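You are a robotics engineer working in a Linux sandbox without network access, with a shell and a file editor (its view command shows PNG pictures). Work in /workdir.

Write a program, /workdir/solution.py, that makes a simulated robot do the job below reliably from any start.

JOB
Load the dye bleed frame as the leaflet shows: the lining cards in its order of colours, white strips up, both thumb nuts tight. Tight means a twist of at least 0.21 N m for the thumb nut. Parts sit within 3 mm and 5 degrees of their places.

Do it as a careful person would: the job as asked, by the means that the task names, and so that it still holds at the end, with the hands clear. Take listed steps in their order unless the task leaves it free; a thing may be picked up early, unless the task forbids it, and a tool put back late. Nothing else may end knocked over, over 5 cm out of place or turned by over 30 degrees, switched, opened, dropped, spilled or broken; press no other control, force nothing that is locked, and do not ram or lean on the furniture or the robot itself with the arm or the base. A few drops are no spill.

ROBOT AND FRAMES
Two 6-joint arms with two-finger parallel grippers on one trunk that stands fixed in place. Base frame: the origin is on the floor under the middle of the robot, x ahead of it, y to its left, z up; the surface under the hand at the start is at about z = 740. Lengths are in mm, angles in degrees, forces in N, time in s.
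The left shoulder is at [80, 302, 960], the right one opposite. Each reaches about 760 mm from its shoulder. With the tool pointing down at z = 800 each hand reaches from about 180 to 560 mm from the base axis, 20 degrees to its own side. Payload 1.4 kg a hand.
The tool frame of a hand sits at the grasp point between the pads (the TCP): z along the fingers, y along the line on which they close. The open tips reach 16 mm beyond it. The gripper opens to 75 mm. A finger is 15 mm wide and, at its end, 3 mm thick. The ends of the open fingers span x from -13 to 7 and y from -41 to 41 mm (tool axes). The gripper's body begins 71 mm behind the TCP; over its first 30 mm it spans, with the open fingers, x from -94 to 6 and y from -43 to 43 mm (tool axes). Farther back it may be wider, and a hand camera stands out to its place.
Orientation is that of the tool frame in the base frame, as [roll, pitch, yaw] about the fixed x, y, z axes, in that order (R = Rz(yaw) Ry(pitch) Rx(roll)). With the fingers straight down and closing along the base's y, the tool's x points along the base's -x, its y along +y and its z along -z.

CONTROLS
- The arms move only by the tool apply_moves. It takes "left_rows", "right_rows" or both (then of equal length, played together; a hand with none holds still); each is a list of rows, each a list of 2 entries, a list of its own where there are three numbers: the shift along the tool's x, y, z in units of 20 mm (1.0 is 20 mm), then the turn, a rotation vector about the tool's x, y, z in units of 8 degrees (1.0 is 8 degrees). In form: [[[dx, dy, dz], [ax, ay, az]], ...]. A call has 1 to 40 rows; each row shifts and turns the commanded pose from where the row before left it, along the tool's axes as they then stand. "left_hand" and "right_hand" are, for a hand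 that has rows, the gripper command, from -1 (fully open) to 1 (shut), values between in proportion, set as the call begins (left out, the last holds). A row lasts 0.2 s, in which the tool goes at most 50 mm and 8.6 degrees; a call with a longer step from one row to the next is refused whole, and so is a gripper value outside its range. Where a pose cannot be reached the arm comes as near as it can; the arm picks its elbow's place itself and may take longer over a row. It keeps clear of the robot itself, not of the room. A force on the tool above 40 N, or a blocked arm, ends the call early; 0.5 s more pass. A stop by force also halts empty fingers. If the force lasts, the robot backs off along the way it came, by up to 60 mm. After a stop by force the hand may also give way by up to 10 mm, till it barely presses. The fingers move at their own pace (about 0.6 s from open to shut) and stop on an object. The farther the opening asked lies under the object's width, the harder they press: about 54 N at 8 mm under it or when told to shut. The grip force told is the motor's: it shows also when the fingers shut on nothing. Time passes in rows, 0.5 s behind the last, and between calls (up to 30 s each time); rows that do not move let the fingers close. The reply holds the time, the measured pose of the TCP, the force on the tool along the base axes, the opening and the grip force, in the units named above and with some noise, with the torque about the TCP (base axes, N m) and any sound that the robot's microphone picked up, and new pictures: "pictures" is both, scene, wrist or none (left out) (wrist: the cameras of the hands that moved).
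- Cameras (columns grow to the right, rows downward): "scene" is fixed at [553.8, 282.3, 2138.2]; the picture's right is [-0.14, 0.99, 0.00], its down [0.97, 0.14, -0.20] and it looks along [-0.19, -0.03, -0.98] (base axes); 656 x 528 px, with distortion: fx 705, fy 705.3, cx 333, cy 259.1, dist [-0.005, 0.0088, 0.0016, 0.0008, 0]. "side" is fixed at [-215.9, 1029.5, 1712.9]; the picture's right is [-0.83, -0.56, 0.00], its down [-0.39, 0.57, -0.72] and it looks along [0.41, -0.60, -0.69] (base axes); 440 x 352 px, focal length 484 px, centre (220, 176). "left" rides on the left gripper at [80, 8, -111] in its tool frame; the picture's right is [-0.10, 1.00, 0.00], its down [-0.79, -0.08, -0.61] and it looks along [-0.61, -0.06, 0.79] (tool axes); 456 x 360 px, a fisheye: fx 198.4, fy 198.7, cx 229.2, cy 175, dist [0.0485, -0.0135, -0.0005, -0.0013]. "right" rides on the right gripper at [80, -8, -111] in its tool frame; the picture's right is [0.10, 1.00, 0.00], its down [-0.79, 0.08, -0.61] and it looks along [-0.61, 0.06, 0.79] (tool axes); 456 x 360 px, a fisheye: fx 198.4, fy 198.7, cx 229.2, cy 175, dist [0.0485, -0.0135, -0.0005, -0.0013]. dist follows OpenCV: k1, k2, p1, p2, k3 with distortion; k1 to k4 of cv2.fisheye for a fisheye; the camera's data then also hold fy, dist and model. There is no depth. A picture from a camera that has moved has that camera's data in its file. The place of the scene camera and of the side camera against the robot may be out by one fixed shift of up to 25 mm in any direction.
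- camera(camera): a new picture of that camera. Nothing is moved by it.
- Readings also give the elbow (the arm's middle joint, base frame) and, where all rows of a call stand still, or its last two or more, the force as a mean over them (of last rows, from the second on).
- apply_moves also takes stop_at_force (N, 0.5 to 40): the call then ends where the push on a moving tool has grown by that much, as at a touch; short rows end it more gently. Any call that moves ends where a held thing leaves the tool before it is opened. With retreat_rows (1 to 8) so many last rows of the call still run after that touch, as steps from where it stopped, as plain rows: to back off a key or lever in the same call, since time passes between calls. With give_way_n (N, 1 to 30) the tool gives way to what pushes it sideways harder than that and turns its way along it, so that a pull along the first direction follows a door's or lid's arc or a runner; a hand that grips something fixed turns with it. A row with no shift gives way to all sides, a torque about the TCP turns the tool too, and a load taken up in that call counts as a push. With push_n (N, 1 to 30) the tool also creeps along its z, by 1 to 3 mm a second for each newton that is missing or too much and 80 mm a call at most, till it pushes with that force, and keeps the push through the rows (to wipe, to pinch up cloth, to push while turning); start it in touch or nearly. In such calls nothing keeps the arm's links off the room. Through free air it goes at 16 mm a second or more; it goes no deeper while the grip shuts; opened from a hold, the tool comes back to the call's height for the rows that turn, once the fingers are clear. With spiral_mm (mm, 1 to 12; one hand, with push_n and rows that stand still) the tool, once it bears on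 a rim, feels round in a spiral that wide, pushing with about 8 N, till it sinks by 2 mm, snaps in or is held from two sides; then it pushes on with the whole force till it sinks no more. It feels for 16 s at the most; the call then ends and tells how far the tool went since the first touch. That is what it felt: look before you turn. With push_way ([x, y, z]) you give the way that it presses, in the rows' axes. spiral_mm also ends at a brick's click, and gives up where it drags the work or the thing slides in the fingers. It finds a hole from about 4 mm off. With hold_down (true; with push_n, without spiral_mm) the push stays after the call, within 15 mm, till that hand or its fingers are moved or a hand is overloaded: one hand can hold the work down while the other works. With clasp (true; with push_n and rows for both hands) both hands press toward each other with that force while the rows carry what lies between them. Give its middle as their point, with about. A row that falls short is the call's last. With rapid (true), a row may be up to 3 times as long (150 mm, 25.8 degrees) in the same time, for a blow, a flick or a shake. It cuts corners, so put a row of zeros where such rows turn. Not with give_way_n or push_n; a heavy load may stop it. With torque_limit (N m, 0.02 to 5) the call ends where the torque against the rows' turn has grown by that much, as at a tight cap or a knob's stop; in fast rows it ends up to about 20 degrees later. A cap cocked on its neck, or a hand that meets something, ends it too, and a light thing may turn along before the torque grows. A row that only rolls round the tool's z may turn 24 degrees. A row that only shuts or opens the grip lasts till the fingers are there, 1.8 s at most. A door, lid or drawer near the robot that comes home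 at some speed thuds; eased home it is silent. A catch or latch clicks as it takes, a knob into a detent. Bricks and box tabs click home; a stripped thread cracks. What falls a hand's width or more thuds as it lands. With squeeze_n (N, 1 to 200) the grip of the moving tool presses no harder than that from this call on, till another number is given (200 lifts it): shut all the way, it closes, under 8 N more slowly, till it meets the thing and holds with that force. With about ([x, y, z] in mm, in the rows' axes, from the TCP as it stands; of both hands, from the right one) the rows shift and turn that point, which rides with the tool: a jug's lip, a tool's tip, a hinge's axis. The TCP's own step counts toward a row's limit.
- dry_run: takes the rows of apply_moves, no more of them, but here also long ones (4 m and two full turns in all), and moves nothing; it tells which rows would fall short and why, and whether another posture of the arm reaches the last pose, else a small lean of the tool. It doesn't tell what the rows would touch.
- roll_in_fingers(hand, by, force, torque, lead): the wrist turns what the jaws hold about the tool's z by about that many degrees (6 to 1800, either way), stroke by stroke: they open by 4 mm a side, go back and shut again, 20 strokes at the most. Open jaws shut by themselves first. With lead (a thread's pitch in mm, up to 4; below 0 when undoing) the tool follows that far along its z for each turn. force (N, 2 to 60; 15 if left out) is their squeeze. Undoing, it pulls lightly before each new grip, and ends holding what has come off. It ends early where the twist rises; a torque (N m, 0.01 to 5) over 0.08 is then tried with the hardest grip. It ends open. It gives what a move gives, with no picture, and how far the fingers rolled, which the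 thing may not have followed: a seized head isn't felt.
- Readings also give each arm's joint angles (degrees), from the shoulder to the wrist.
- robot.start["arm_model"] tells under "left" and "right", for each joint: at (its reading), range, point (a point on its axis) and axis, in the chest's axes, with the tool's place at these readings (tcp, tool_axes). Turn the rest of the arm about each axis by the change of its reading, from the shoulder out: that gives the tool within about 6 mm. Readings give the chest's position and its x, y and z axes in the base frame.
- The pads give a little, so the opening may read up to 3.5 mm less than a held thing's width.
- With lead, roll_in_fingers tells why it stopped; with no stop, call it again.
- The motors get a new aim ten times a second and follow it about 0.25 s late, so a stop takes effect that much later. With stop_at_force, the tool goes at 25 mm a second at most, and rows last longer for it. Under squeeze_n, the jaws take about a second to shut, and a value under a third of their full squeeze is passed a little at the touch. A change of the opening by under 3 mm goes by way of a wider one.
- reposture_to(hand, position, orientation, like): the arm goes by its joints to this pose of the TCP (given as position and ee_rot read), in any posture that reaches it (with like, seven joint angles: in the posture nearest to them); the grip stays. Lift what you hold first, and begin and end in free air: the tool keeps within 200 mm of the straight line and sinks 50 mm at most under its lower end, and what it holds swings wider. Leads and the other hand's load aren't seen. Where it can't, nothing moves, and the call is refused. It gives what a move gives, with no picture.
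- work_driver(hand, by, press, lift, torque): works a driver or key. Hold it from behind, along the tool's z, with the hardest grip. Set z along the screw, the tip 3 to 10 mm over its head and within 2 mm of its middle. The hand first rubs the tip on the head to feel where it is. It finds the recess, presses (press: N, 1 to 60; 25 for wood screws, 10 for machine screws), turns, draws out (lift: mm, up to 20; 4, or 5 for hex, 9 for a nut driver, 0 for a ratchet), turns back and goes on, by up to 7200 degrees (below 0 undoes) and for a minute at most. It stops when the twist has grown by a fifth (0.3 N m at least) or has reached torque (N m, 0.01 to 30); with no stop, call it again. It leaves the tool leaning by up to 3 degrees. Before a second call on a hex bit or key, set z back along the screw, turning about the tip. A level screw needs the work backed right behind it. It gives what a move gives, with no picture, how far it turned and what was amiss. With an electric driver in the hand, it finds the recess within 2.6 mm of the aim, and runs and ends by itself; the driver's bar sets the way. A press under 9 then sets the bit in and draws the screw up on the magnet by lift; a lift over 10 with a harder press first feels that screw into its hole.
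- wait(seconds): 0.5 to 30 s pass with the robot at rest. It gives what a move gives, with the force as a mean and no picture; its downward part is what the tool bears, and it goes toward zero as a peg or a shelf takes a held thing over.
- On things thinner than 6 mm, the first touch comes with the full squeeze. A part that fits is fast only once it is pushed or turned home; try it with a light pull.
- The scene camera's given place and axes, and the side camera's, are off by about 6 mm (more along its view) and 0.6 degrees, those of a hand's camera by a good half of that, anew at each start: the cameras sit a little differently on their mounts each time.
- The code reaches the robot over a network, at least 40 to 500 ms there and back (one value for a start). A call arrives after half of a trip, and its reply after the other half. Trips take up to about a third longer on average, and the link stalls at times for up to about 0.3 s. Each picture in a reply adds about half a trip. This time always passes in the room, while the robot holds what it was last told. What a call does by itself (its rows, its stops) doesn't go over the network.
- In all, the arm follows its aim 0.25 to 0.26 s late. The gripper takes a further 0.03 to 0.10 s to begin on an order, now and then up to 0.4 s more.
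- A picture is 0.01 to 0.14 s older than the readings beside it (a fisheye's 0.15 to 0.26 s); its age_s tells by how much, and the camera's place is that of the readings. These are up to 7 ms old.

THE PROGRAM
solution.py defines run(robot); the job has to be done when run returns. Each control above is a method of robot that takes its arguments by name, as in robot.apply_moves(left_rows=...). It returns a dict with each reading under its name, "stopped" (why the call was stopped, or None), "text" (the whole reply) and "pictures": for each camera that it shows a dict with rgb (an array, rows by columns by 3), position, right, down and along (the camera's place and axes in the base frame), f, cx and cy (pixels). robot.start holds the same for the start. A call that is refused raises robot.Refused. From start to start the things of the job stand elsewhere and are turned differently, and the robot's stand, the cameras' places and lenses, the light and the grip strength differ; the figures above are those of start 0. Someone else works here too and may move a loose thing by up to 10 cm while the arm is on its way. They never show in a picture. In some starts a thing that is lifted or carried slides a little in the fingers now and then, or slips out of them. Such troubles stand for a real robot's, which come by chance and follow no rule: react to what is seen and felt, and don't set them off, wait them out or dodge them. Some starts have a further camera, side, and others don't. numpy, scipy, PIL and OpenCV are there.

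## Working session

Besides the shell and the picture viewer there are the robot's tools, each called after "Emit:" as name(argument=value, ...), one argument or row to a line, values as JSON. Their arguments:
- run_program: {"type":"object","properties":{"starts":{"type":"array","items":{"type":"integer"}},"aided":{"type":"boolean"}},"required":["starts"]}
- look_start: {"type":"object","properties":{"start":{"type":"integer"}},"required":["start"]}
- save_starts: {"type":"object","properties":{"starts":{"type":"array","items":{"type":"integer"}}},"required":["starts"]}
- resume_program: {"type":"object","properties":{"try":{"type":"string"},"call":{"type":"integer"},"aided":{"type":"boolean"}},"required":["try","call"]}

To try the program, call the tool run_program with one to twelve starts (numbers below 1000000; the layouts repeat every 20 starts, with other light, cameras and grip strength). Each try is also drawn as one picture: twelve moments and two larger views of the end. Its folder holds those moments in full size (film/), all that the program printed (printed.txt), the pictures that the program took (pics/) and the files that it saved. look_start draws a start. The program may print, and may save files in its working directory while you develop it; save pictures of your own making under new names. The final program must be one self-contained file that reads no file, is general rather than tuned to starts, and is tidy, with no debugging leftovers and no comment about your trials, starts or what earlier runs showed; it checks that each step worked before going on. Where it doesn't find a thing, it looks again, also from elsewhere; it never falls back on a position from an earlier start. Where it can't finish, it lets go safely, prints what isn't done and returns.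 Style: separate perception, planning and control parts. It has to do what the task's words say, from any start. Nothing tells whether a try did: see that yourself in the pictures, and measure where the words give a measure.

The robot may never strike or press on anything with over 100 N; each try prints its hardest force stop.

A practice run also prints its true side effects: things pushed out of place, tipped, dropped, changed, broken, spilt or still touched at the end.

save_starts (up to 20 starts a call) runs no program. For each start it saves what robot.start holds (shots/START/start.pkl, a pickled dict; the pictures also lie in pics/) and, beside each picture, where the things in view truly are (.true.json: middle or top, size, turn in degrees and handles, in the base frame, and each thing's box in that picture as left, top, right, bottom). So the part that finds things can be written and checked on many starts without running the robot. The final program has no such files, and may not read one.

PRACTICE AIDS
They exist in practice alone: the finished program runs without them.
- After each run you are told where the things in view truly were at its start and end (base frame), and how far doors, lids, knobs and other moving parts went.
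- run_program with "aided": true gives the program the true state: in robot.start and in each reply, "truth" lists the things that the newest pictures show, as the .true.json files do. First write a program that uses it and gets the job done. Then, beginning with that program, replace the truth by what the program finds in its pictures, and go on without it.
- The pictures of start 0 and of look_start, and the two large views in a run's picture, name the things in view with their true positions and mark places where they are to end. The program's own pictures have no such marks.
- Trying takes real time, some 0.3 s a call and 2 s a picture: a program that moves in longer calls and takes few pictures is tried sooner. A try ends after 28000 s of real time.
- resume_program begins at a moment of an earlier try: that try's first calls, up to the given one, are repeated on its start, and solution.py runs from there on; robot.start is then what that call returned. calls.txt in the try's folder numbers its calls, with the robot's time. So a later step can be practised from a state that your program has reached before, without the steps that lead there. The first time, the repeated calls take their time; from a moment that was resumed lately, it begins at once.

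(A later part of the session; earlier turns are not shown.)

```bash
cd /workdir; cat src/47_world.py
```

```text
# ======================================================================================
# Perception: what lies where on the bench, and what the leaflet says.
# ======================================================================================

BENCH_MIDDLE, BENCH_EXTENT = np.array([470.0, 0.0, BENCH]), (330, 900)
CLEAR_MATCH, NEARBY = 0.6, 45.0
HOPS = [shift(y=4), shift(y=-4), shift(z=5), shift(z=-5), turn(x=2), turn(x=-2)]


class Trouble(Exception):
    """Something is not as it should be."""


def spot_leaflet(view):
    """The leaflet's pose, from its foot: a wide filled strip with bare bench before and beside it."""
    chart = Chart(view, shift(*BENCH_MIDDLE), (400, 900), 4)
    filled, seen, found = chart.share("filled"), chart.seen.astype(np.float32), []
    for yaw in span(12, 3):
        x, y, _ = np.moveaxis(apply(turn(z=-yaw), grid(100, 280, 4)), -1, 0)
        beyond = np.abs(y) - LEAFLET.width / 2
        areas = [(x > 0) & (x < 40) & (beyond < 0), (x < 0) & (x > -20) & (beyond < 0),
                 (x > 0) & (x < 24) & (beyond > 10) & (beyond < 40)]
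        strip, front, flanks = (mean_by(filled, weights) / mean_by(seen, weights).clip(0.5)
                                for weights in ((area / area.sum()).astype(np.float32) for area in areas))
        score = (strip - front - 0.5 * flanks) * (chart.points[..., 0] > 500)
        at = np.unravel_index(score.argmax(), score.shape)
        found.append((score[at], lying(*chart.points[at][:2], yaw)))
    return max(found, key=lambda match: match[0])[1] @ turn(y=-LEAFLET_SLOPE) @ shift(x=LEAFLET_HEIGHT / 2)


def read_leaflet(view, pose):
    """The cards' colours in the order of the leaflet's pictures, or None if it cannot be read."""
    chart = Chart(view, pose, (135, 205), 2)
    colour = np.log(sample(view.rgb, chart.pixels, cv2.INTER_LINEAR) + 8.0)
    hue = (colour[..., [0, 2]] - colour[..., [1]]).astype(np.float32)
    hue -= np.median(hue[chart.seen], axis=0) if chart.seen.any() else 0
    places = {}
    for name, red, blue, _ in PALETTE:
        if name in CARDS and name not in places:
            way = unit(np.array([red, blue]))
            purity = (hue @ way - 1.5 * np.abs(hue @ [-way[1], way[0]])).clip(0) * chart.seen
            patches = cv2.blur(purity, (15, 7))
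            if patches.max() < 0.05:
                return None
            places[name] = apply(inv(pose), chart.points[np.unravel_index(patches.argmax(), patches.shape)])
    if chart.seen[len(chart.seen) // 3:-10].mean() < 0.97:
        return None
    top = max(place[0] for place in places.values())
    return sorted(places, key=lambda name: (round((top - places[name][0]) / LEAFLET_ROW), -places[name][1]))


class Thing:
    """`view` is the view in which it was spotted, if any; a part `at_home` has its place on the pin tray."""

    def __init__(self, kind, pose, view=None, at_home=False):
        self.kind, self.pose, self.view, self.at_home = kind, pose, view, at_home

    @property
    def shape(self):
        return self.kind.solids, self.pose

    def is_over(self, other):
        return other.kind.solids[0].covers(apply(inv(other.pose), self.pose[:3, 3]))

    def gap_to(self, other):
        """How far the other thing's middle lies beyond this one's outline."""
        return np.max(np.abs(apply(inv(self.pose), other.pose[:3, 3])[:2]) - self.kind.half)


class World:
    """The things on the bench, and the parts that are built in, with their poses on the base.
    `leniency` lets fainter edges pass, for things that lie in a shadow."""

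    def __init__(self):
        self.outline, self.leaflet, self.leniency = None, None, 0.0
        self.fixtures, self.loose, self.built, self.misses = [], [], [], []

    # ---- what is known

    @property
    def base(self):
        return next((thing for thing in self.fixtures if thing.kind is BASE), None)

    @property
    def trays(self):
        return [thing for thing in self.fixtures if thing.kind is not BASE]

    def lacking(self, kind):
        """How many things of a kind are not accounted for."""
        known = [thing.kind for thing in self.fixtures + self.loose] + [built for built, _ in self.built]
        return max(0, KIT[kind] - sum(is_same_part(kind, other) for other in known))

    def homes(self, kind):
        return [tray.pose @ home for tray in self.trays if tray.kind is PIN_TRAY for home in HOMES.get(kind, [])]

    def stack(self, deck):
        return [(kind.solids, deck @ seat) for kind, seat in self.built]

    def posts(self, deck):
        """What stands up from a base with the given pose, and so may hide a part."""
        return [(SHANKS, deck)] + [(kind.solids, deck @ seat) for kind, seat in self.built if kind in (PIN, NUT)]

    def shapes(self, but=None):
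        things = [thing for thing in [self.leaflet] + self.fixtures + self.loose if thing and thing is not but]
        return [thing.shape for thing in things] + (self.stack(self.base.pose) if self.built else [])

    def shapes_near(self, thing):
        return [shape for shape in self.shapes(thing) if norm((shape[1] - thing.pose)[:2, 3]) < 200]

    def lying_on(self, fixture):
        return [thing for thing in self.loose if thing.is_over(fixture)]

    def tray_under(self, thing):
        return next((tray for tray in self.trays if thing.is_over(tray)), None)

    def rested(self, thing, pose):
        """The pose in which a part comes to rest on what lies beneath it, from near a given one."""
        level, half = levelled(pose), thing.kind.half - 3
        feet = np.array(list(itertools.product(*(np.linspace(-h, h, int(h) + 1) for h in half * (half > 3)), [0])))
        bearers = self.fixtures + [other for other in self.loose if other.kind in LAYERS and thing.kind not in LAYERS]
        shapes = [bearer.shape for bearer in bearers] + (self.stack(self.base.pose) if self.built else [])
        floor = floor_under(apply(level, feet), shapes, height_of(pose) + 20)
        plane = np.c_[np.ones(len(feet)), feet[:, :2]]
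        limits = [(None, None)] + [(-0.7, 0.7) if np.ptp(along) else (0, 0) for along in feet.T[:2]]
        height, slope_x, slope_y = linprog([1, 0, 0], -plane, -floor, bounds=limits).x
        return levelled(pose, height) @ turn(*np.degrees(np.arctan([slope_y, -slope_x])))

    # ---- changes

    def move(self, thing, pose):
        """Gives a fixture a new pose; it takes along what lies on it."""
        for rider in self.lying_on(thing):
            rider.pose = pose @ inv(thing.pose) @ rider.pose
        thing.pose = pose

    def put(self, kind, pose):
        self.loose.append(Thing(FALLEN_PIN, pose @ turn(z=90)) if kind is PIN_BY_ENDS else Thing(kind, pose))

    def misses_at(self, pose):
        return sum(norm(place - pose[:2, 3]) < 15 for place in self.misses)

    def miss(self, thing):
        """Notes that a part was not there; one at home is only given up the second time."""
        if thing in self.loose and (not thing.at_home or self.misses_at(thing.pose)):
            self.loose.remove(thing)
        self.misses.append(thing.pose[:2, 3])

    # ---- finding things

    def survey(self, view):
        """Finds everything anew, as far as a picture of the whole bench shows it."""
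        self.outline = Chart(view, shift(*BENCH_MIDDLE), BENCH_EXTENT, 4).bench_outline()
        self.leaflet = Thing(LEAFLET, spot_leaflet(view))
        view = self.bench_in(view)
        for thing in self.fixtures:
            self.follow(view.without([other.shape for other in self.fixtures if other is not thing]), thing)
        self.loose = [thing for thing in self.loose if thing.at_home
                      or (thing.kind in PARTS and not view.shows(view.project(thing.pose[:3, 3])))]
        self.add_from(view, [*FIXTURES, *PARTS])

    def bench_in(self, view):
        return view.within(np.c_[self.outline, np.full(len(self.outline), BENCH)]).without([self.leaflet.shape])

    def follow(self, view, thing):
        """Brings a fixture's pose up to date, if the view shows it well."""
        bare = Kind(thing.kind.name, thing.kind.solids[:1], thing.kind.face, thing.kind.width)
        score, pose = spot_near(view, Thing(bare, thing.pose), 130)
        if score > CLEAR_MATCH:
            self.move(thing, levelled(fit_level(view, thing.kind, pose, 4, []).pose, 0.0))
            thing.view = view

    def add_from(self, view, kinds):
        """Adds the lacking things of some kinds that a view shows on the bench or on the trays."""
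        for kind in kinds:
            if self.lacking(kind) and kind in FIXTURES:
                self.fixtures += self.spot(view.without([thing.shape for thing in self.fixtures]), kind, 0.0)
                if kind is PIN_TRAY:
                    self.loose += [Thing(part, home, at_home=True) for part in HOMES for home in self.homes(part)]
            elif self.lacking(kind) and self.base:
                known = [thing.shape for thing in [self.base] + self.loose] + self.stack(self.base.pose)
                for part in self.spot(view.without(known), kind, RAIL_TOP * (kind in LAYERS + [WASHER])):
                    self.loose.append(self.grounded(view, part))

    def grounded(self, view, thing):
        """A thing moved along the line of sight till it rests on what is beneath it."""
        thing.pose = self.rested(thing, along_sight(view, thing.pose, height_of(self.rested(thing, thing.pose))))
        return thing

    def spot(self, view, kind, height):
        """The likeliest things of a kind that lie at some height, judged by their colours and edges.
        Glare may make a tray look as pale as the plates on it, so these are placed by their contrast."""
        def allowed(points):
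            on_bench = depth_within(self.outline, points) > kind.width / 2 - 25
            return on_bench & ~view.hidden(2 * points - view.pose[:3, 3], [self.leaflet.shape])

        count, cell, matches = self.lacking(kind), 1.5 if kind.width < 30 else 4 if kind is TRAY else 3, []
        for score, pose in spot(view, kind, BENCH_MIDDLE + height * UP, BENCH_EXTENT, cell, count + 5, allowed):
            if kind is PLATE:
                turned = [pose @ turn(z=yaw + quarter) for yaw in span(8, 4) for quarter in (0, 90)]
                _, pose = max((standing_out(view, kind, one, 30) for one in turned), key=lambda match: match[0])
            found, score = fit_level(view, kind, pose, 4, []), score * 0.7 ** self.misses_at(pose)
            if is_likely(kind, score, found.support) and stands_out(view, kind, found.pose):
                matches.append((score * (0.2 + found.support), Thing(kind, levelled(found.pose, height), view)))
        things = [thing for _, thing in sorted(matches, key=lambda match: -match[0])]
        return [thing for rank, thing in enumerate(things) if not any(map(thing.is_over, things[:rank]))][:count]

    def suspects(self, scene, earlier, kind):
        """Where a lacking part may be: a pin where the scene has changed, or a part back at its home."""
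        things = []
        if kind is PIN:
            places = self.homes(PIN) + [self.base.pose @ shift(*hole, HOLE_FLOOR) for hole in HOLES]
            view = compared(self.bench_in(scene), earlier).without([([Rod(8, 0, 63)], place) for place in places])
            things = [self.grounded(view, Thing(lie, pose)) for lie, least in ((FALLEN_PIN, 0.33), (PIN, 0.5))
                      for score, pose in spot(view, lie, BENCH_MIDDLE, BENCH_EXTENT, 1.5, 4) if score > least]
        things += [Thing(kind, home, at_home=True) for home in self.homes(kind)]
        return [thing for thing in things if self.misses_at(thing.pose) < 3 and not thing.is_over(self.base)
                and all(norm((thing.pose - other.pose)[:2, 3]) > 12 for other in self.loose)]

    def add_if_seen(self, view, thing):
        found = self.locate(view, thing, 10)
        if found:
            thing.pose = thing.pose if thing.at_home else self.rested(thing, found.pose)
            self.loose.append(thing)

    def add_from_base(self, sightings):
        """Adds a pin that stands or lies loose on the base, from several views with the base's pose in each."""
        views = [(view.without(self.posts(deck) + [(DECK_LINES, deck)]), deck) for view, deck in sightings]
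        places, found = grid(62, 46, 2).reshape(-1, 3) + DECK * UP, []
        trust = 0.8 ** np.array([self.misses_at(self.base.pose @ shift(*place)) for place in places])
        for kind, yaw in [(PIN, 0)] + [(FALLEN_PIN, yaw) for yaw in range(0, 180, 6)]:
            middle, way = (30 * UP, UP) if kind is PIN else (5 * UP, turn(z=yaw)[:3, 0])
            axes = places[:, None] + middle + np.outer(span(27, 6), way)
            scores = np.mean([np.sqrt(likeness_to_pin(view, apply(deck, axes))) for view, deck in views], axis=0) ** 2
            scores *= trust * (kind is PIN or (np.abs(places[:, :2]) < [59, 41]).all(axis=1))
            found.append((scores.max(), Thing(kind, self.base.pose @ shift(*places[scores.argmax()]) @ turn(z=yaw))))
        score, thing = max(found, key=lambda match: match[0])
        if score > 0.4:
            self.loose.append(thing)

    def add_from_top(self, view, deck, kind):
        """Adds a lacking washer or thumb nut that lies loose on the top plate."""
        top = next(deck @ seat @ shift(z=built.face) for built, seat in self.built if built is TOP_PLATE)
        view = view.without([shape for shape in self.stack(deck) if height_of(shape[1]) > height_of(top) - 1])
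        score, pose = spot_near(view, Thing(kind, top), 60)
        found = fit_level(view, kind, pose, 4, self.posts(deck))
        if self.lacking(kind) and is_likely(kind, score, found.support):
            self.loose.append(Thing(kind, levelled(found.pose), view))

    def is_filled(self, view, deck, kind, seat):
        """Whether a part shows in its seat; a thumb nut may stand anywhere on its thread."""
        seat = deck @ seat
        found = fit_seated(view, kind, seat, self.posts(deck) + [(BASE.solids, deck)] * (kind is PIN))
        if kind is PIN:
            miss = as_step(inv(seat) @ found.pose)
            return np.abs(miss[:2]).max() < 2.2 and miss[2] < 6 and found.support > 0.55 and found.evidence > 1
        miss = as_step(inv(seat) @ along_sight(view, found.pose, max(height_of(seat), height_of(found.pose))))
        sits = np.abs(miss[:2]).max() < 3.5 and miss[2] < (14 if kind is NUT else 3.5) and norm(miss[3:5]) < 6
        if kind in LAYERS:
            card = card_showing(view, seat @ shift(z=kind.face))
            is_right = card is kind if kind in CARDS.values() else not card
            return sits and is_right and found.support > (0.5 if card else 0.6)
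        return sits and found.support > {WASHER: 0.38, NUT: 0.3}[kind]

    def locate(self, view, thing, doubt, hidden_by=()):
        """The fit of a thing, sought by its edges near its pose, then by its colours within `doubt`."""
        kind, sag = thing.kind, 4.5 if thing.kind in LAYERS else 2.0
        others = [([solid for solid in solids if height_of(pose) + solid.top > height_of(thing.pose) + 1], pose)
                  for solids, pose in self.shapes_near(thing)] + list(hidden_by)
        found = fit_level(view, kind, thing.pose, min(doubt, 10.0), others, sag)
        if doubt > 10 and found.support < 0.75 and kind.solids[0].tint:
            _, start = spot_near(view.without(hidden_by), thing, doubt)
            found = max(found, fit_level(view, kind, start, 7, others, sag), key=lambda one: one.support)
            if kind.period == 360:
                turned = fit_level(view, kind, start @ turn(z=180), 7, others, sag)
                found = turned if turned.support > found.support + 0.1 else found
        is_supported = found.support > LEAST_SUPPORT - self.leniency * (not is_same_part(kind, PIN))
        if kind is BASE:
            found.pose = self.refit_base(view, found.pose, list(hidden_by))
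        return found if is_supported and stands_out(view.without(others), kind, found.pose) else None

    def find(self, view, thing, doubt):
        """Notes where a hand sees a loose part; tells how much higher it seems than what it rests on.
        A pin's edges are soft, so at home it is placed mostly by its tray."""
        if is_same_part(thing.kind, PIN) and thing.is_over(self.base):
            return height_of(self.locate_base(view, doubt))
        if self.may_be_hidden(thing):
            return self.find_by_fixture(view, thing, doubt)
        tray = self.tray_under(thing)
        if thing.at_home:
            seen = self.locate(view, tray, doubt)
            if not seen:
                raise Trouble("the pin tray is not where it was")
            self.move(tray, levelled(seen.pose, 0.0))
        found = self.require(view, thing, 4 if thing.at_home else doubt)
        offset = (found.pose - thing.pose)[:2, 3]
        if thing.at_home:
            trust = np.clip(found.evidence / 40, 0, 0.45) if thing.kind is PIN else 1
            thing.pose = shift(*trust * offset) @ thing.pose
        else:
            seen = tray and norm(offset) > 12 and self.locate(view, tray, 35)
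            if seen or (tray and norm(offset) < 18):
                self.move(tray, levelled(seen.pose, 0.0) if seen else shift(*offset) @ tray.pose)
            thing.pose = self.rested(thing, found.pose)
        return height_of(found.pose) - height_of(thing.pose)

    def may_be_hidden(self, thing):
        """Whether a part is a fallen pin, or a small one that lies on the bench beside the frame."""
        is_beside_frame = 0 < self.base.gap_to(thing) < NEARBY and not self.tray_under(thing)
        return thing.kind in ROLLERS or (thing.kind in (WASHER, NUT) and is_beside_frame)

    def find_by_fixture(self, view, thing, doubt):
        """A part beside a fixture is placed by that, which also tells the height and may hide it."""
        fixture, sag = min(self.fixtures, key=lambda one: one.gap_to(thing)), 0.0
        steep = unit(view.pose[:3, 3] - thing.pose[:3, 3])[2] > 0.5
        seen = steep and fixture.gap_to(thing) < NEARBY and self.locate(view, fixture, 10)
        if seen and seen.support > 0.75:
            pose, sag = levelled(seen.pose, 0.0) @ inv(fixture.pose) @ thing.pose, height_of(seen.pose)
            self.move(fixture, levelled(seen.pose, 0.0))
            thing.pose, doubt = pose, doubt if doubt > 10 else 3
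            view = View(view.picture, shift(z=-sag) @ view.pose, view.blind)
        face = apply(thing.pose, grid(*thing.kind.half - 3, 3).reshape(-1, 3) + thing.kind.face * UP)
        if not seen or np.mean(view.shows(view.project(face)) & ~view.hidden(face, self.shapes_near(thing), 1.5)) > 0.6:
            thing.pose = self.rested(thing, self.require(view, thing, doubt).pose)
        return sag

    def require(self, view, thing, doubt):
        found = self.locate(view, thing, doubt)
        if not found:
            self.miss(thing)
            raise Trouble(f"the {thing.kind.name} is not where it was")
        return found

    def locate_base(self, view, doubt, hidden_by=()):
        """The base's pose as a hand sees it just now."""
        found = self.locate(view, self.base, doubt, hidden_by)
        if not found:
            raise Trouble("the base is not where it was")
        self.move(self.base, levelled(found.pose, 0.0))
        return found.pose

    def refit_base(self, view, deck, hidden_by):
        """The top plate may hide both ends of the base; then what sits on the studs tells where it is."""
        on_studs = [Mounted(solid, seat[:3, 3]) for kind, seat in self.built if kind in (WASHER, NUT)
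                    for solid in kind.solids]
        if not on_studs:
            return deck
        others = hidden_by + [(kind.solids, deck @ seat) for kind, seat in self.built if kind not in (WASHER, NUT)]
        start = search(view, BASE.solids + on_studs, deck, [span(16), span(2), [0], [0], [0], [0]], others)
        return fit(view, BASE.solids + on_studs, start, [6, 6, 2, 0.5, 0.5, 4], others).pose

    def sight(self, view, thing, rough):
        """The fit of a big thing in all six freedoms; `rough` while the arm's errors are unknown.
        Small hops free a fit that has caught the wrong edge of a rail."""
        kind, others = thing.kind, self.shapes_near(thing)
        _, start = spot_near(view, thing, 90 if rough else 25)
        steps = [span(16, 2), span(16, 2), span(14, 7)] if rough else [span(7.5, 1.5), span(7.5, 1.5), span(4, 4)]

        def riders(pose):
            return [(solids, pose @ inv(thing.pose) @ place) for solids, place in others]

        def refit(pose, radii):
            return fit(view, kind.solids, pose, [20, 20, 10, 4, 4, 10], riders(pose), radii=radii)

        starts = [search(view, kind.solids, start @ turn(z=yaw), steps + [[0], [0], span(4, 2)], riders(start))
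                  for yaw in np.arange(0, kind.period, 180)]
        found = max((refit(pose, (5, 4, 3, 2, 1.25, 1.25)) for pose in starts), key=lambda one: one.support)
        for hop in HOPS:
            found = max(found, refit(found.pose @ hop, (2, 2, 1.25, 1.25)), key=lambda one: one.evidence)
        return found if found.support > LEAST_SUPPORT else None


def stands_out(view, kind, pose):
    """A plate may be as pale as a tray, but unlike a tray's corner it differs from what is on each side."""
    return kind is not PLATE or standing_out(view, kind, pose)[0] > 0.115


def is_likely(kind, score, support):
    """Whether a thing is there, given the match of its colours and the support of its edges."""
    return score * (0.2 + support) > 0.4 or (kind is NUT and score > 0.2 and support > 0.75)


def floor_under(points, shapes, below):
    """The height of the highest of the shapes under each point, of those that stay below some height."""
    heights = np.zeros(len(points))
    for solids, pose in shapes:
        local = apply(inv(pose), points)
        for solid in solids:
            if height_of(pose) + solid.top < below:
                heights = np.maximum(heights, solid.covers(local) * (height_of(pose) + solid.top))
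    return heights


def along_sight(view, pose, height):
    """A pose moved along the line of sight to some height."""
    sight = pose[:3, 3] - view.pose[:3, 3]
    return shift(*sight * (height - height_of(pose)) / sight[2]) @ pose


def spot_near(view, thing, doubt):
    """The best match of a thing's colours within `doubt` mm of its own pose: (score, pose)."""
    kind, size = thing.kind, doubt + thing.kind.solids[0].reach + 25
    (score, pose), = spot(view, kind, thing.pose[:3, 3], (size, size), min(size / 70, kind.width / 7), 1,
                          lambda points: norm(points[..., :2] - thing.pose[:2, 3], axis=-1) < doubt)
    back = yaw_of(thing.pose) - yaw_of(pose)
    return score, pose @ turn(z=back if kind.is_round else back - wrap(back, 180))


def card_showing(view, face):
    """The card whose colour shows on the upper face of the stack, if any."""
    chart = Chart(view, face, (30, 22), 2)
    shares = {card: chart.share(colour).sum() / (chart.seen.sum() + 1) for colour, card in CARDS.items()}
    card = max(shares, key=shares.get)
    return card if shares[card] > 0.3 else None


def fit_level(view, kind, pose, doubt, others, sag=0.1):
    """The fit of a lying thing whose place is known to within `doubt` mm, its height to about `sag`."""
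    if kind in ROLLERS:
        return fit_roller(view, kind.solids[0], pose, int(doubt), others)
    steps = span(doubt, max(1.0, doubt / 7))
    yaws = span(0 if kind.is_round else 4, min(2.0, 110 / kind.solids[0].reach))
    heights = np.arange(-3, 10, 3) if sag > 3 else [0]
    start = search(view, kind.solids, pose, [steps, steps, heights, [0], [0], yaws], others)
    tilt = 0.5 if tilt_of(pose) < 2 else 3.0
    return fit(view, kind.solids, start, [6, 6, sag, tilt, tilt, 0.01 if kind.is_round else 4], others)


def fit_roller(view, roller, pose, doubt, others):
    """The fit of a fallen pin. Its edges are soft, so it is sought as a grey ridge between two flanks.
    Its place along its length is left alone as far as it is seen end on."""
    axis, best = pose @ roller.axis, Fit(pose)
    lengthwise = int(round(doubt * (1 - abs(unit(view.pose[:3, 3] - axis[:3, 3]) @ axis[:3, 0])) ** 2))
    along = np.abs(span(38))[:, None]
    body, beyond = ((area / area.sum()).astype(np.float32) for area in (along < 29, along > 32))
    for yaw in span(3 + doubt, 1.5):
        chart = Chart(view, axis @ turn(z=yaw), (lengthwise + 40, doubt + 10), 1)
        colour = cv2.blur(sample(view.tints["colour"], chart.pixels, cv2.INTER_LINEAR), (1, 3))
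        crest = cv2.blur(colour, (3, 1))
        steps = np.array([[crest - np.roll(colour, side * width, axis=1) for side in (1, -1)] for width in range(4, 8)])
        ridge = np.hypot(norm(steps[..., :2], axis=-1), 0.6 * steps[..., 2].clip(0)).min(axis=1).mean(axis=0)
        ridge *= np.exp(-(norm(crest[..., :2], axis=2) / 0.45) ** 2)
        seen = (chart.seen & ~view.hidden(chart.points, others)).astype(np.float32)
        ridge = 2 * seen * ridge / (ridge + 0.2)
        support = (mean_by(ridge, body) / mean_by(seen, body).clip(0.6) - mean_by(ridge, beyond) / 2)[40:-40, 10:-10]
        if support.max() > best.support:
            x, y = np.unravel_index(support.argmax(), support.shape)
            best = Fit(axis @ turn(z=yaw) @ shift(x - lengthwise, y - doubt) @ inv(roller.axis), support.max())
    return best


def likeness_to_pin(view, axes):
    """How much each row of points looks like the axis of a pin: of another colour than both its flanks."""
    across = 6.5 * unit(np.cross(axes - view.pose[:3, 3], axes[:, -1:] - axes[:, :1]))
    pixels = [view.project(axes + side * across) for side in (0, 1, -1)]
    crest, left, right = (sample(view.tints["colour"], at, cv2.INTER_LINEAR) for at in pixels)
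    step = ((crest - left) * (crest - right) @ [1, 1, 0.36]).clip(0)
    return np.where(view.shows(pixels[0]), step / (step + 0.01), 0.25).mean(axis=1)


def fit_seated(view, kind, seat, others):
    """The fit of a part at or somewhat above its seat."""
    start = search(view, kind.solids, seat, [span(1), span(1), np.arange(-2, 16, 0.5), [0], [0], [0]], others)
    return fit(view, kind.solids, start, [1, 1, 3, 2, 2, 0.01 if kind.is_round else 1.5], others)


def fit_held(view, kind, pose, others):
    """Two fits of a part in the fingers: where it was, and where it has slid or swung to (or None)."""
    pivot, spin = min(kind.face, HANDLING[kind].tips + 5) * UP, 0.01 if kind.is_round else 1.0
    steady = fit(view, kind.solids, pose, [1.0, 0.5, 0.4 if kind is PIN else 1.0, 1.2, 1.3, spin], others, pivot=pivot)
    best, best_evidence = None, steady.evidence + 2
    if kind is PIN:
        starts = [pose @ shift(z=z) for z in np.arange(-16, 6, 1.5)]
        spread, penalty = [0.3, 0.5, 1, 1.2, 0.3, spin], 0.25
    else:
        ranges = [[span(2.4, 0.6), [0], np.arange(-7, 2.1), [0], span(10, 1), [0]]]
        ranges += [[span(9, 1.5), span(1.5, 1.5), span(7.5, 1.5), [0], span(30, 2), [0]]] * int(steady.support < 0.7)
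        starts = [search(view, kind.solids, steady.pose, steps, others, pivot) for steps in ranges]
        spread, penalty = [1.0, 0.5, 1.0, 1.2, 2.0, spin], 0.6
    for start in starts:
        found = fit(view, kind.solids, start, spread, others, radii=(2, 1.25, 1.25), pivot=pivot)
        step = as_step(inv(steady.pose) @ found.pose, pivot)
        evidence = found.evidence - penalty * norm(step[:3]) - 0.25 * abs(step[4])
        if evidence > best_evidence and found.support > LEAST_SUPPORT:
            best, best_evidence = found, evidence
    return steady, best
```

```bash
cd /workdir; cat src/70_job.py
```

```text
# ======================================================================================
# Control: the job, step by step.
# ======================================================================================

AIM_BIASES = {PIN: 0.3, NUT: -0.5}
AIM_SHIFTS = (0, 0, -0.8, 0.8, 0, -0.8, 0.8, -1.8, 1.8)
CALIBRATION_LOOKS = [(0, 10, 150), (60, 10, 125), (-60, 10, 125), (0, 0, 110), (0, 30, 125)]
SWEEP = [lying(430, y) for y in sorted(span(600, 200), key=abs)] + [lying(340, y) for y in range(-500, 600, 200)]
FAR = 520.0
MOST_TRIES = 10


class Job:
    def __init__(self, robot):
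        self.robot, self.world = robot, World()
        self.arms = [Arm(robot, side) for side in ("left", "right")]
        self.scene, self.first_picture, self.scene_error = None, None, np.eye(4)
        self.begun, self.shifted = None, {}

    # ---- getting about

    def go(self, arm, joints):
        for other in self.arms:
            if other is not arm:
                self.park(other)
        self.travel(arm, joints)

    def travel(self, arm, joints):
        arm.follow(plan_route(arm, joints, arm.spheres(), Obstacles(self.world.shapes())))

    def park(self, arm):
        if not arm.is_parked():
            self.travel(arm, PARKED)
        if not arm.aim_known:
            arm.take_aim()

    def look_at(self, arm, target, yaw, lean, distance):
        joints = viewpoint(arm, target, yaw, lean, distance, Obstacles(self.world.shapes()))
        if joints is None:
            return None
        self.go(arm, joints)
        return arm.look()

    def look_over(self, arm, thing):
        """A close view of a part; from straight above if it may be hidden."""
        return self.look_at(arm, thing.pose[:3, 3], 0, -15 if self.world.may_be_hidden(thing) else 5, 90)

    def nearer_arm(self, thing):
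        return min(self.arms, key=lambda arm: distance_from(arm, thing.pose))

    @property
    def builder(self):
        return self.nearer_arm(self.world.base)

    # ---- looking round

    def survey(self):
        for arm in self.arms:
            self.park(arm)
        picture = self.robot.camera(camera="scene")["pictures"]["scene"]
        self.scene = View(picture, camera_pose(picture) @ self.scene_error).without(
            [shape for arm in self.arms for shape in arm.shapes()])
        self.first_picture = self.first_picture or picture
        self.world.survey(self.scene)
        self.seek(FIXTURES)
        if not self.world.base:
            raise Trouble("the base is not to be seen")

    def seek(self, kinds):
        """Goes over the bench with the hands' cameras while things of some kinds are lacking."""
        arms = [arm for arm in self.arms if arm.calibration.done] or self.arms
        for place in SWEEP:
            if any(self.world.lacking(kind) for kind in kinds):
                view = self.look_at(min(arms, key=lambda arm: distance_from(arm, place)), place[:3, 3], 0, 10, 190)
                if view:
                    self.world.add_from(view, kinds)

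    def frame_views(self, arm, hidden_by=()):
        """Views of the frame from several sides, each with the base's pose in it."""
        arm.open(FULL_OPENING)
        for yaw in (0, 60, -60):
            view = self.look_at(arm, self.world.base.pose[:3, 3] + 50 * UP, yaw, 10, 110)
            if view:
                yield view, self.world.locate_base(view, 30, hidden_by)

    def calibrate(self, arm):
        """Finds the arm's errors from several looks at the big things near it."""
        world = self.world
        calibration = arm.calibration = Calibration(arm.side, not any(one.calibration.done for one in self.arms))
        things = sorted(world.trays, key=lambda tray: distance_from(arm, tray.pose) + 150 * (tray.kind is PIN_TRAY))
        things = [world.base] * (arm is self.builder) + things
        expected = {thing: thing.pose for thing in things if thing is things[0] or distance_from(arm, thing.pose) < 620}
        looks = [(things[0], look) for look in CALIBRATION_LOOKS]
        looks += [(thing, (0, 0, 150)) for thing in expected if thing is not things[0]]
        poses = {}
        arm.open(FULL_OPENING)
        for thing, (yaw, lean, distance) in looks:
            view = self.look_at(arm, thing.pose[:3, 3] + 15 * UP, yaw, lean, distance + 0.25 * (thing.kind.width - 96))
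            if view:
                calibration.see_fingers(view.picture, arm.opening)
                found = world.sight(view, thing, len(calibration.sightings) < 2 or thing not in poses)
                if found:
                    calibration.add(thing, arm.joints, view, found)
                    if abs(wrap(yaw_of(found.pose) - yaw_of(expected[thing]))) > 90:
                        expected[thing] = expected[thing] @ turn(z=180)
                    poses = calibration.refine(expected)
                    for one, pose in poses.items():
                        world.move(one, pose)
        if len(calibration.sightings) < 4:
            raise Trouble(f"the {arm.side} arm's looks do not agree")
        calibration.done = True
        if calibration.leads:
            self.correct_scene(expected, poses)

    def correct_scene(self, expected, poses):
        """Makes the scene camera agree with the leading arm about the things that both have seen."""
        overseen = {thing: pose for thing, pose in poses.items() if thing.view.picture is self.scene.picture}
        if overseen:
            error = camera_error(self.scene, expected, overseen)
            self.scene_error = self.scene_error @ error
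            self.scene = View(self.scene.picture, self.scene.pose @ error, self.scene.blind)
            self.world.survey(self.scene)

    def ready(self, arm):
        if not arm.calibration.done:
            self.calibrate(arm)
        return arm

    def read_order(self):
        arm = self.ready(self.builder)
        self.seek(PARTS)
        pose = self.world.leaflet.pose
        for lean, distance in ((50, 230), (40, 270), (58, 200)):
            view = self.look_at(arm, apply(pose, [26, 0, 0]), -yaw_of(facing(arm, pose[:3, 3])), lean, distance)
            colours = view and read_leaflet(view, pose)
            if colours:
                return colours
        colours = read_leaflet(self.scene, pose)
        if not colours:
            raise Trouble("the leaflet cannot be read")
        return colours

    # ---- picking up and putting down

    def inspect(self, arm, thing):
        """Finds a part with a hand's camera, if that gets there."""
        view = self.look_over(arm, thing)
        if view:
            self.world.find(view, thing, 30)
        return bool(view)

    def close_on(self, arm, thing, grasp, sag):
        """Grips a thing that seems `sag` mm higher than it is; gives it with its pose in the tool frame."""
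        tool, rise = grasp.tool(thing, self.world)
        tool = shift(z=sag) @ tool
        arm.glide(shift(z=4) @ tool, 5)
        arm.settle(tool, ORIGIN, LOOSE, 4, tries=5)
        depth = height_of(tool) - 3 * (rise > 0)
        for _ in range(3):
            arm.dip(ORIGIN, depth)
            if rise > 0 or abs(height_of(arm.pose) - depth) < 1.3:
                break
        arm.shut(HANDLING[thing.kind].squeeze)
        if not arm.holds(thing.kind):
            self.world.miss(thing)
            raise Trouble(f"the fingers missed the {thing.kind.name}")
        if rise > 0:
            sag += np.clip(height_of(arm.pose) - height_of(tool), -3, 3)
        held = inv(arm.pose) @ shift(z=sag) @ thing.pose @ turn(z=grasp.yaw)
        return Thing(thing.kind, shift(y=-apply(held, (HANDLING[thing.kind].tips + 4) * UP)[1]) @ held)

    def pick_up(self, arm, thing, onward):
        kind, world = thing.kind, self.world
        inspected = world.may_be_hidden(thing) and self.inspect(arm, thing)
        for doubt in (10 if inspected else 30, 10, 10):
            _, grasp = plan_grasp(arm, thing, world, onward)
            if not grasp:
                world.miss(thing)
                raise Trouble(f"the {kind.name} cannot be gripped")
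            planned = grasp.tool(thing, world)[0]
            self.go(arm, raised(arm, arm.calibration.joints(planned), 45))
            if abs(arm.opening - opening_for(kind)) > 1.5:
                arm.open(opening_for(kind))
            sag = world.find(arm.look(), thing, doubt)
            tool = shift(z=sag) @ grasp.tool(thing, world)[0]
            if norm((tool - planned)[:3, 3]) < 12 and joint_margin(arm.calibration.joints(shift(z=18) @ tool)) > 1:
                break
        arm.glide(shift(z=18) @ tool)
        arm.load = self.close_on(arm, thing, grasp, world.find(arm.look(), thing, 5))
        world.loose.remove(thing)
        arm.rise(34 if kind is PIN else 24, 5)
        arm.watch_load(arm.look(), clear=True)

    def put_down(self, arm, places=None):
        """Lays the held part at the best of some resting places, or wherever there is room."""
        kind, held = arm.load.kind, arm.load.pose
        places = places or resting_places(kind, self.world, arm, arm, lambda _: 0.0)
        _, plan = plan_rest(arm, kind, held, places, Obstacles(self.world.shapes()))
        if not plan:
            raise Trouble(f"there is no room for the {kind.name}")
        seat, placement = plan
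        self.go(arm, arm.calibration.joints(shift(z=15 + placement.drop) @ seat @ placement.attitude @ inv(held)))
        arm.watch_load(arm.look(), clear=True)
        tool = seat @ placement.attitude @ inv(arm.load.pose)
        arm.glide(shift(z=5) @ tool, 5)
        arm.settle(tool, arm.load.pose[:3, 3], 1.5 * LOOSE, 5, tries=3)
        arm.dip(arm.load.pose[:3, 3], height_of(seat) - 1.5)
        self.world.put(kind, levelled(arm.load_shape[1], height_of(seat)))
        arm.let_go()
        arm.rise(25)

    def slide(self, arm, tray, ways):
        """Slides a tray by one of its rails, by the first of some shifts that has room."""
        world = self.world
        view = self.look_at(arm, tray.pose[:3, 3], 0, 5, 150)
        found = view and world.locate(view, tray, 25)
        if not found:
            return
        world.move(tray, levelled(found.pose, 0.0))
        plan = plan_slide(arm, tray, ways, world)
        if not plan:
            return
        rail, grasp, way = plan
        arm.open(opening_for(RAIL))
        self.go(arm, arm.calibration.joints(shift(z=20) @ grasp.tool(rail, world)[0]))
        found = world.locate(arm.look(), tray, 5) or found
        rail.pose = levelled(found.pose, 0.0) @ inv(tray.pose) @ rail.pose
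        self.close_on(arm, rail, grasp, height_of(found.pose))
        start = arm.pose
        self.shifted.setdefault(tray, (arm, tray.pose[:3, 3]))
        arm.glide(shift(*way) @ start, 4, in_touch=True)
        arm.open(opening_for(RAIL))
        world.move(tray, levelled(arm.pose @ inv(start) @ tray.pose, 0.0))
        arm.rise(25)

    def push(self, arm, thing):
        """Pushes a part to a better place with the shut fingertips, if there is one."""
        plan = plan_push(arm, thing, self.world)
        if plan:
            for tray in self.world.trays:
                if tray.kind is TRAY and tray.gap_to(thing) < 100:
                    self.shifted.setdefault(tray, (arm, tray.pose[:3, 3]))
            self.go(arm, raised(arm, arm.calibration.joints(plan[0]), 25))
            arm.open(0.0)
            for tool in plan:
                arm.glide(tool, 4, in_touch=True)
            arm.rise(40)
            arm.open(FULL_OPENING)
            raise Trouble(f"the {thing.kind.name} had to be pushed, and must be found again")

    def slide_back(self, tray):
        """Returns a tray that was shifted to where it stood."""
        arm, place = self.shifted[tray]
        self.survey()
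        way = place - tray.pose[:3, 3]
        if norm(way) > 25:
            self.slide(arm, tray, [share * way for share in (1.1, 0.7)])
            if norm(place - tray.pose[:3, 3]) > 35:
                raise Trouble("a tray is not back in its place")

    def fetch(self, slot):
        """Gets a part for the slot into the building hand, by way of a better place if need be."""
        world, builder, thing = self.world, self.builder, self.nearest(slot.kind)
        onward = filling_cost(builder, slot, thing.kind, world)
        bearable = min(cost + onward(held) for cost, _, held in grips_for(thing.kind, True)) + 3.2
        if plan_grasp(builder, thing, world, onward)[0] > bearable:
            nearer = self.ready(self.nearer_arm(thing))
            self.inspect(nearer, thing)
            tray = world.tray_under(thing)
            if (tray and tray.kind is TRAY and tray not in self.shifted and distance_from(nearer, thing.pose) > FAR
                    and plan_grasp(nearer, thing, world)[0] > 4.0):
                self.slide(nearer, tray, ways_nearer(nearer, thing))
        leaning = thing.kind is FALLEN_PIN and tilt_of(thing.pose) > 3
        if leaning or plan_grasp(builder, thing, world, onward)[0] > bearable:
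            relay = plan_relay([arm for arm in self.arms if arm.calibration.done], builder, thing, world, onward)
            if relay:
                thing.kind, thing.pose = relay.kind, relay.pose
                self.pick_up(relay.carrier, thing, relay.onward)
                self.put_down(relay.carrier, relay.places)
                thing = world.loose[-1]
            elif not is_same_part(thing.kind, PIN) and not plan_grasp(builder, thing, world, onward)[1]:
                self.push(self.nearer_arm(thing), thing)
        self.pick_up(builder, thing, onward)
        if thing.kind is FALLEN_PIN:
            builder.load = Thing(PIN, stood_up(builder.load.pose))

    def nearest(self, kind):
        """The part to take next. A stray one goes first, while the frame is still open."""
        things = [thing for thing in self.world.loose if is_same_part(thing.kind, kind)]
        if not things:
            raise Trouble(f"no {kind.name} is to be seen")
        return min(things, key=lambda thing: (self.world.misses_at(thing.pose), thing.at_home,
                                              distance_from(self.builder, thing.pose)))

    # ---- getting lost parts back

    def is_filled(self, arm, slot):
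        votes = [self.world.is_filled(view, deck, slot.kind, slot.seat)
                 for view, deck in self.frame_views(arm, [slot.shape(self.world.base.pose)])]
        return 2 * sum(votes) >= max(1, len(votes))

    def retrieve(self, arm, slot):
        """Seeks a lacking part in the likely places, on the bench and on the frame."""
        world, kind = self.world, slot.kind
        for thing in world.suspects(self.scene, self.first_picture, kind):
            view = world.lacking(kind) and self.look_over(self.ready(self.nearer_arm(thing)), thing)
            if view:
                world.add_if_seen(view, thing)
        if world.lacking(kind) and kind is PIN:
            world.add_from_base(self.frame_views(arm))
            return
        if kind in LAYERS and slot is self.begun:
            self.lift_out(arm, slot)
        if not arm.load:
            self.seek([kind])
        if world.lacking(kind) and kind not in LAYERS:
            for view, deck in self.frame_views(arm):
                world.add_from_top(view, deck, kind)

    def lift_out(self, arm, slot):
        """Shuts the fingers over a layer's seat, so as to take out the layer if it is stuck there."""
        world, stuck = self.world, shift(z=12) @ slot.seat
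        thing = Thing(slot.kind, world.base.pose @ stuck)
        _, grasp = plan_grasp(arm, thing, world, filling_cost(arm, slot, slot.kind, world))
        if grasp:
            rise = STUD_TOP + 20 - stuck[2, 3]
            self.go(arm, raised(arm, arm.calibration.joints(grasp.tool(thing, world)[0]), rise))
            thing.pose = world.locate_base(arm.look(), 30, [thing.shape]) @ stuck
            arm.glide(shift(z=rise) @ grasp.tool(thing, world)[0])
            try:
                arm.load = self.close_on(arm, thing, grasp, 0.0)
            except Trouble:
                arm.open(FULL_OPENING)
            arm.rise(rise, 4)
            if arm.load:
                arm.watch_load(arm.look(), world.posts(world.base.pose), clear=True)

    # ---- building

    def fill(self, slot):
        """Fills a slot, going on from wherever an earlier try has left its part."""
        world, arm = self.world, self.ready(self.builder)
        for one in self.arms:
            if one.load and (one is not arm or one.load.kind is not slot.kind):
                self.put_down(one)
        astray = not arm.load and (slot is self.begun or world.lacking(slot.kind))
        if not (astray and self.is_filled(arm, slot)):
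            if astray and world.lacking(slot.kind):
                self.retrieve(arm, slot)
            if not arm.load:
                self.fetch(slot)
            self.begun = slot
            self.put_in(arm, slot)
        if slot.kind is NUT:
            self.tighten(slot)
        world.built.append((slot.kind, slot.seat))

    def put_in(self, arm, slot):
        """Leads the held part to its seat and checks it there; lays it aside if it does not go in."""
        for aside in AIM_SHIFTS:
            insertion = self.approach(arm, slot, AIM_BIASES.get(slot.kind, 0.0) + aside)
            if not insertion:
                break
            if insertion.lead_down():
                insertion.release()
                view = arm.look()
                deck = self.world.locate_base(view, 5, [slot.shape(insertion.deck)])
                if self.world.is_filled(view, deck, slot.kind, slot.seat) or self.is_filled(arm, slot):
                    return
                raise Trouble(f"the {slot.kind.name} does not sit right")
            insertion.withdraw()
        self.put_down(arm)
        raise Trouble(f"the {slot.kind.name} does not go in as it was held")

    def approach(self, arm, slot, bias):
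        """Brings the held part over its slot, planning anew if the base or the part has moved.
        Gives the insertion that can begin there, or None."""
        world = self.world
        for _ in range(4):
            _, placement = plan_filling(arm, slot, arm.load.pose, world, Obstacles(world.shapes()))
            if not placement:
                break
            insertion = Insertion(world, arm, slot, placement, bias)
            planned = insertion.tool(insertion.clear_height)
            self.go(arm, raised(arm, arm.calibration.joints(planned), 27 if slot.kind is PIN else 12))
            insertion.watch(120, clear=True)
            now = insertion.tool(insertion.clear_height)
            if norm(as_step(inv(planned) @ now)) < 10 and joint_margin(arm.calibration.joints(now)) > 1:
                return insertion
        return None

    def tighten(self, slot):
        arm = self.builder
        screwing = Screwing(self.world, arm, slot)
        arm.open(opening_for(NUT))
        self.go(arm, arm.calibration.joints(screwing.tool(screwing.first, -25)))
        screwing.descend()
        screwing.tighten()

    # ---- the whole

    def lift_clear(self, arm):
        """Frees a hand from whatever it was at, keeping what it holds well."""
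        if arm.load and not arm.holds(arm.load.kind):
            arm.load = None
        if not arm.is_parked():
            if not arm.load and arm.opening < 60:
                arm.open(arm.opening + 12)
            arm.rise(max(20.0, STUD_TOP + 30 - height_of(arm.pose)))
            if not arm.aim_known:
                arm.take_aim()

    def retire(self):
        for arm in self.arms:
            self.lift_clear(arm)
        for arm in self.arms:
            if arm.load:
                self.put_down(arm)
            self.park(arm)

    def persist(self, step, *arguments):
        """Does a step; after trouble, looks at the whole bench again and tries anew."""
        for attempt in range(MOST_TRIES):
            self.world.leniency = min(0.15, 0.05 * attempt)
            try:
                if attempt or not self.scene:
                    for arm in self.arms:
                        self.lift_clear(arm)
                    self.survey()
                return step(*arguments)
            except (Trouble, self.robot.Refused, np.linalg.LinAlgError) as trouble:
                print(f"Trouble: {trouble}.")
        raise Trouble("nothing helped")

    def run(self):
        steps = {}
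        try:
            slots = assembly(self.persist(self.read_order))
            steps = {f"step {number}, the {slot.kind.name}": (self.fill, slot) for number, slot in enumerate(slots, 1)}
            steps["the check of the first thumb nut"] = self.tighten, slots[-2]
            for name in list(steps):
                self.persist(*steps[name])
                del steps[name]
            print("The frame is loaded and both thumb nuts are tight.")
        except Trouble:
            print("Not done:", "; ".join(steps) or "everything")
        for step in [(self.retire,)] + [(self.slide_back, tray) for tray in self.shifted] + [(self.retire,)]:
            try:
                self.persist(*step)
            except Trouble:
                print("Not done: tidying up")


def run(robot):
    Job(robot).run()
```

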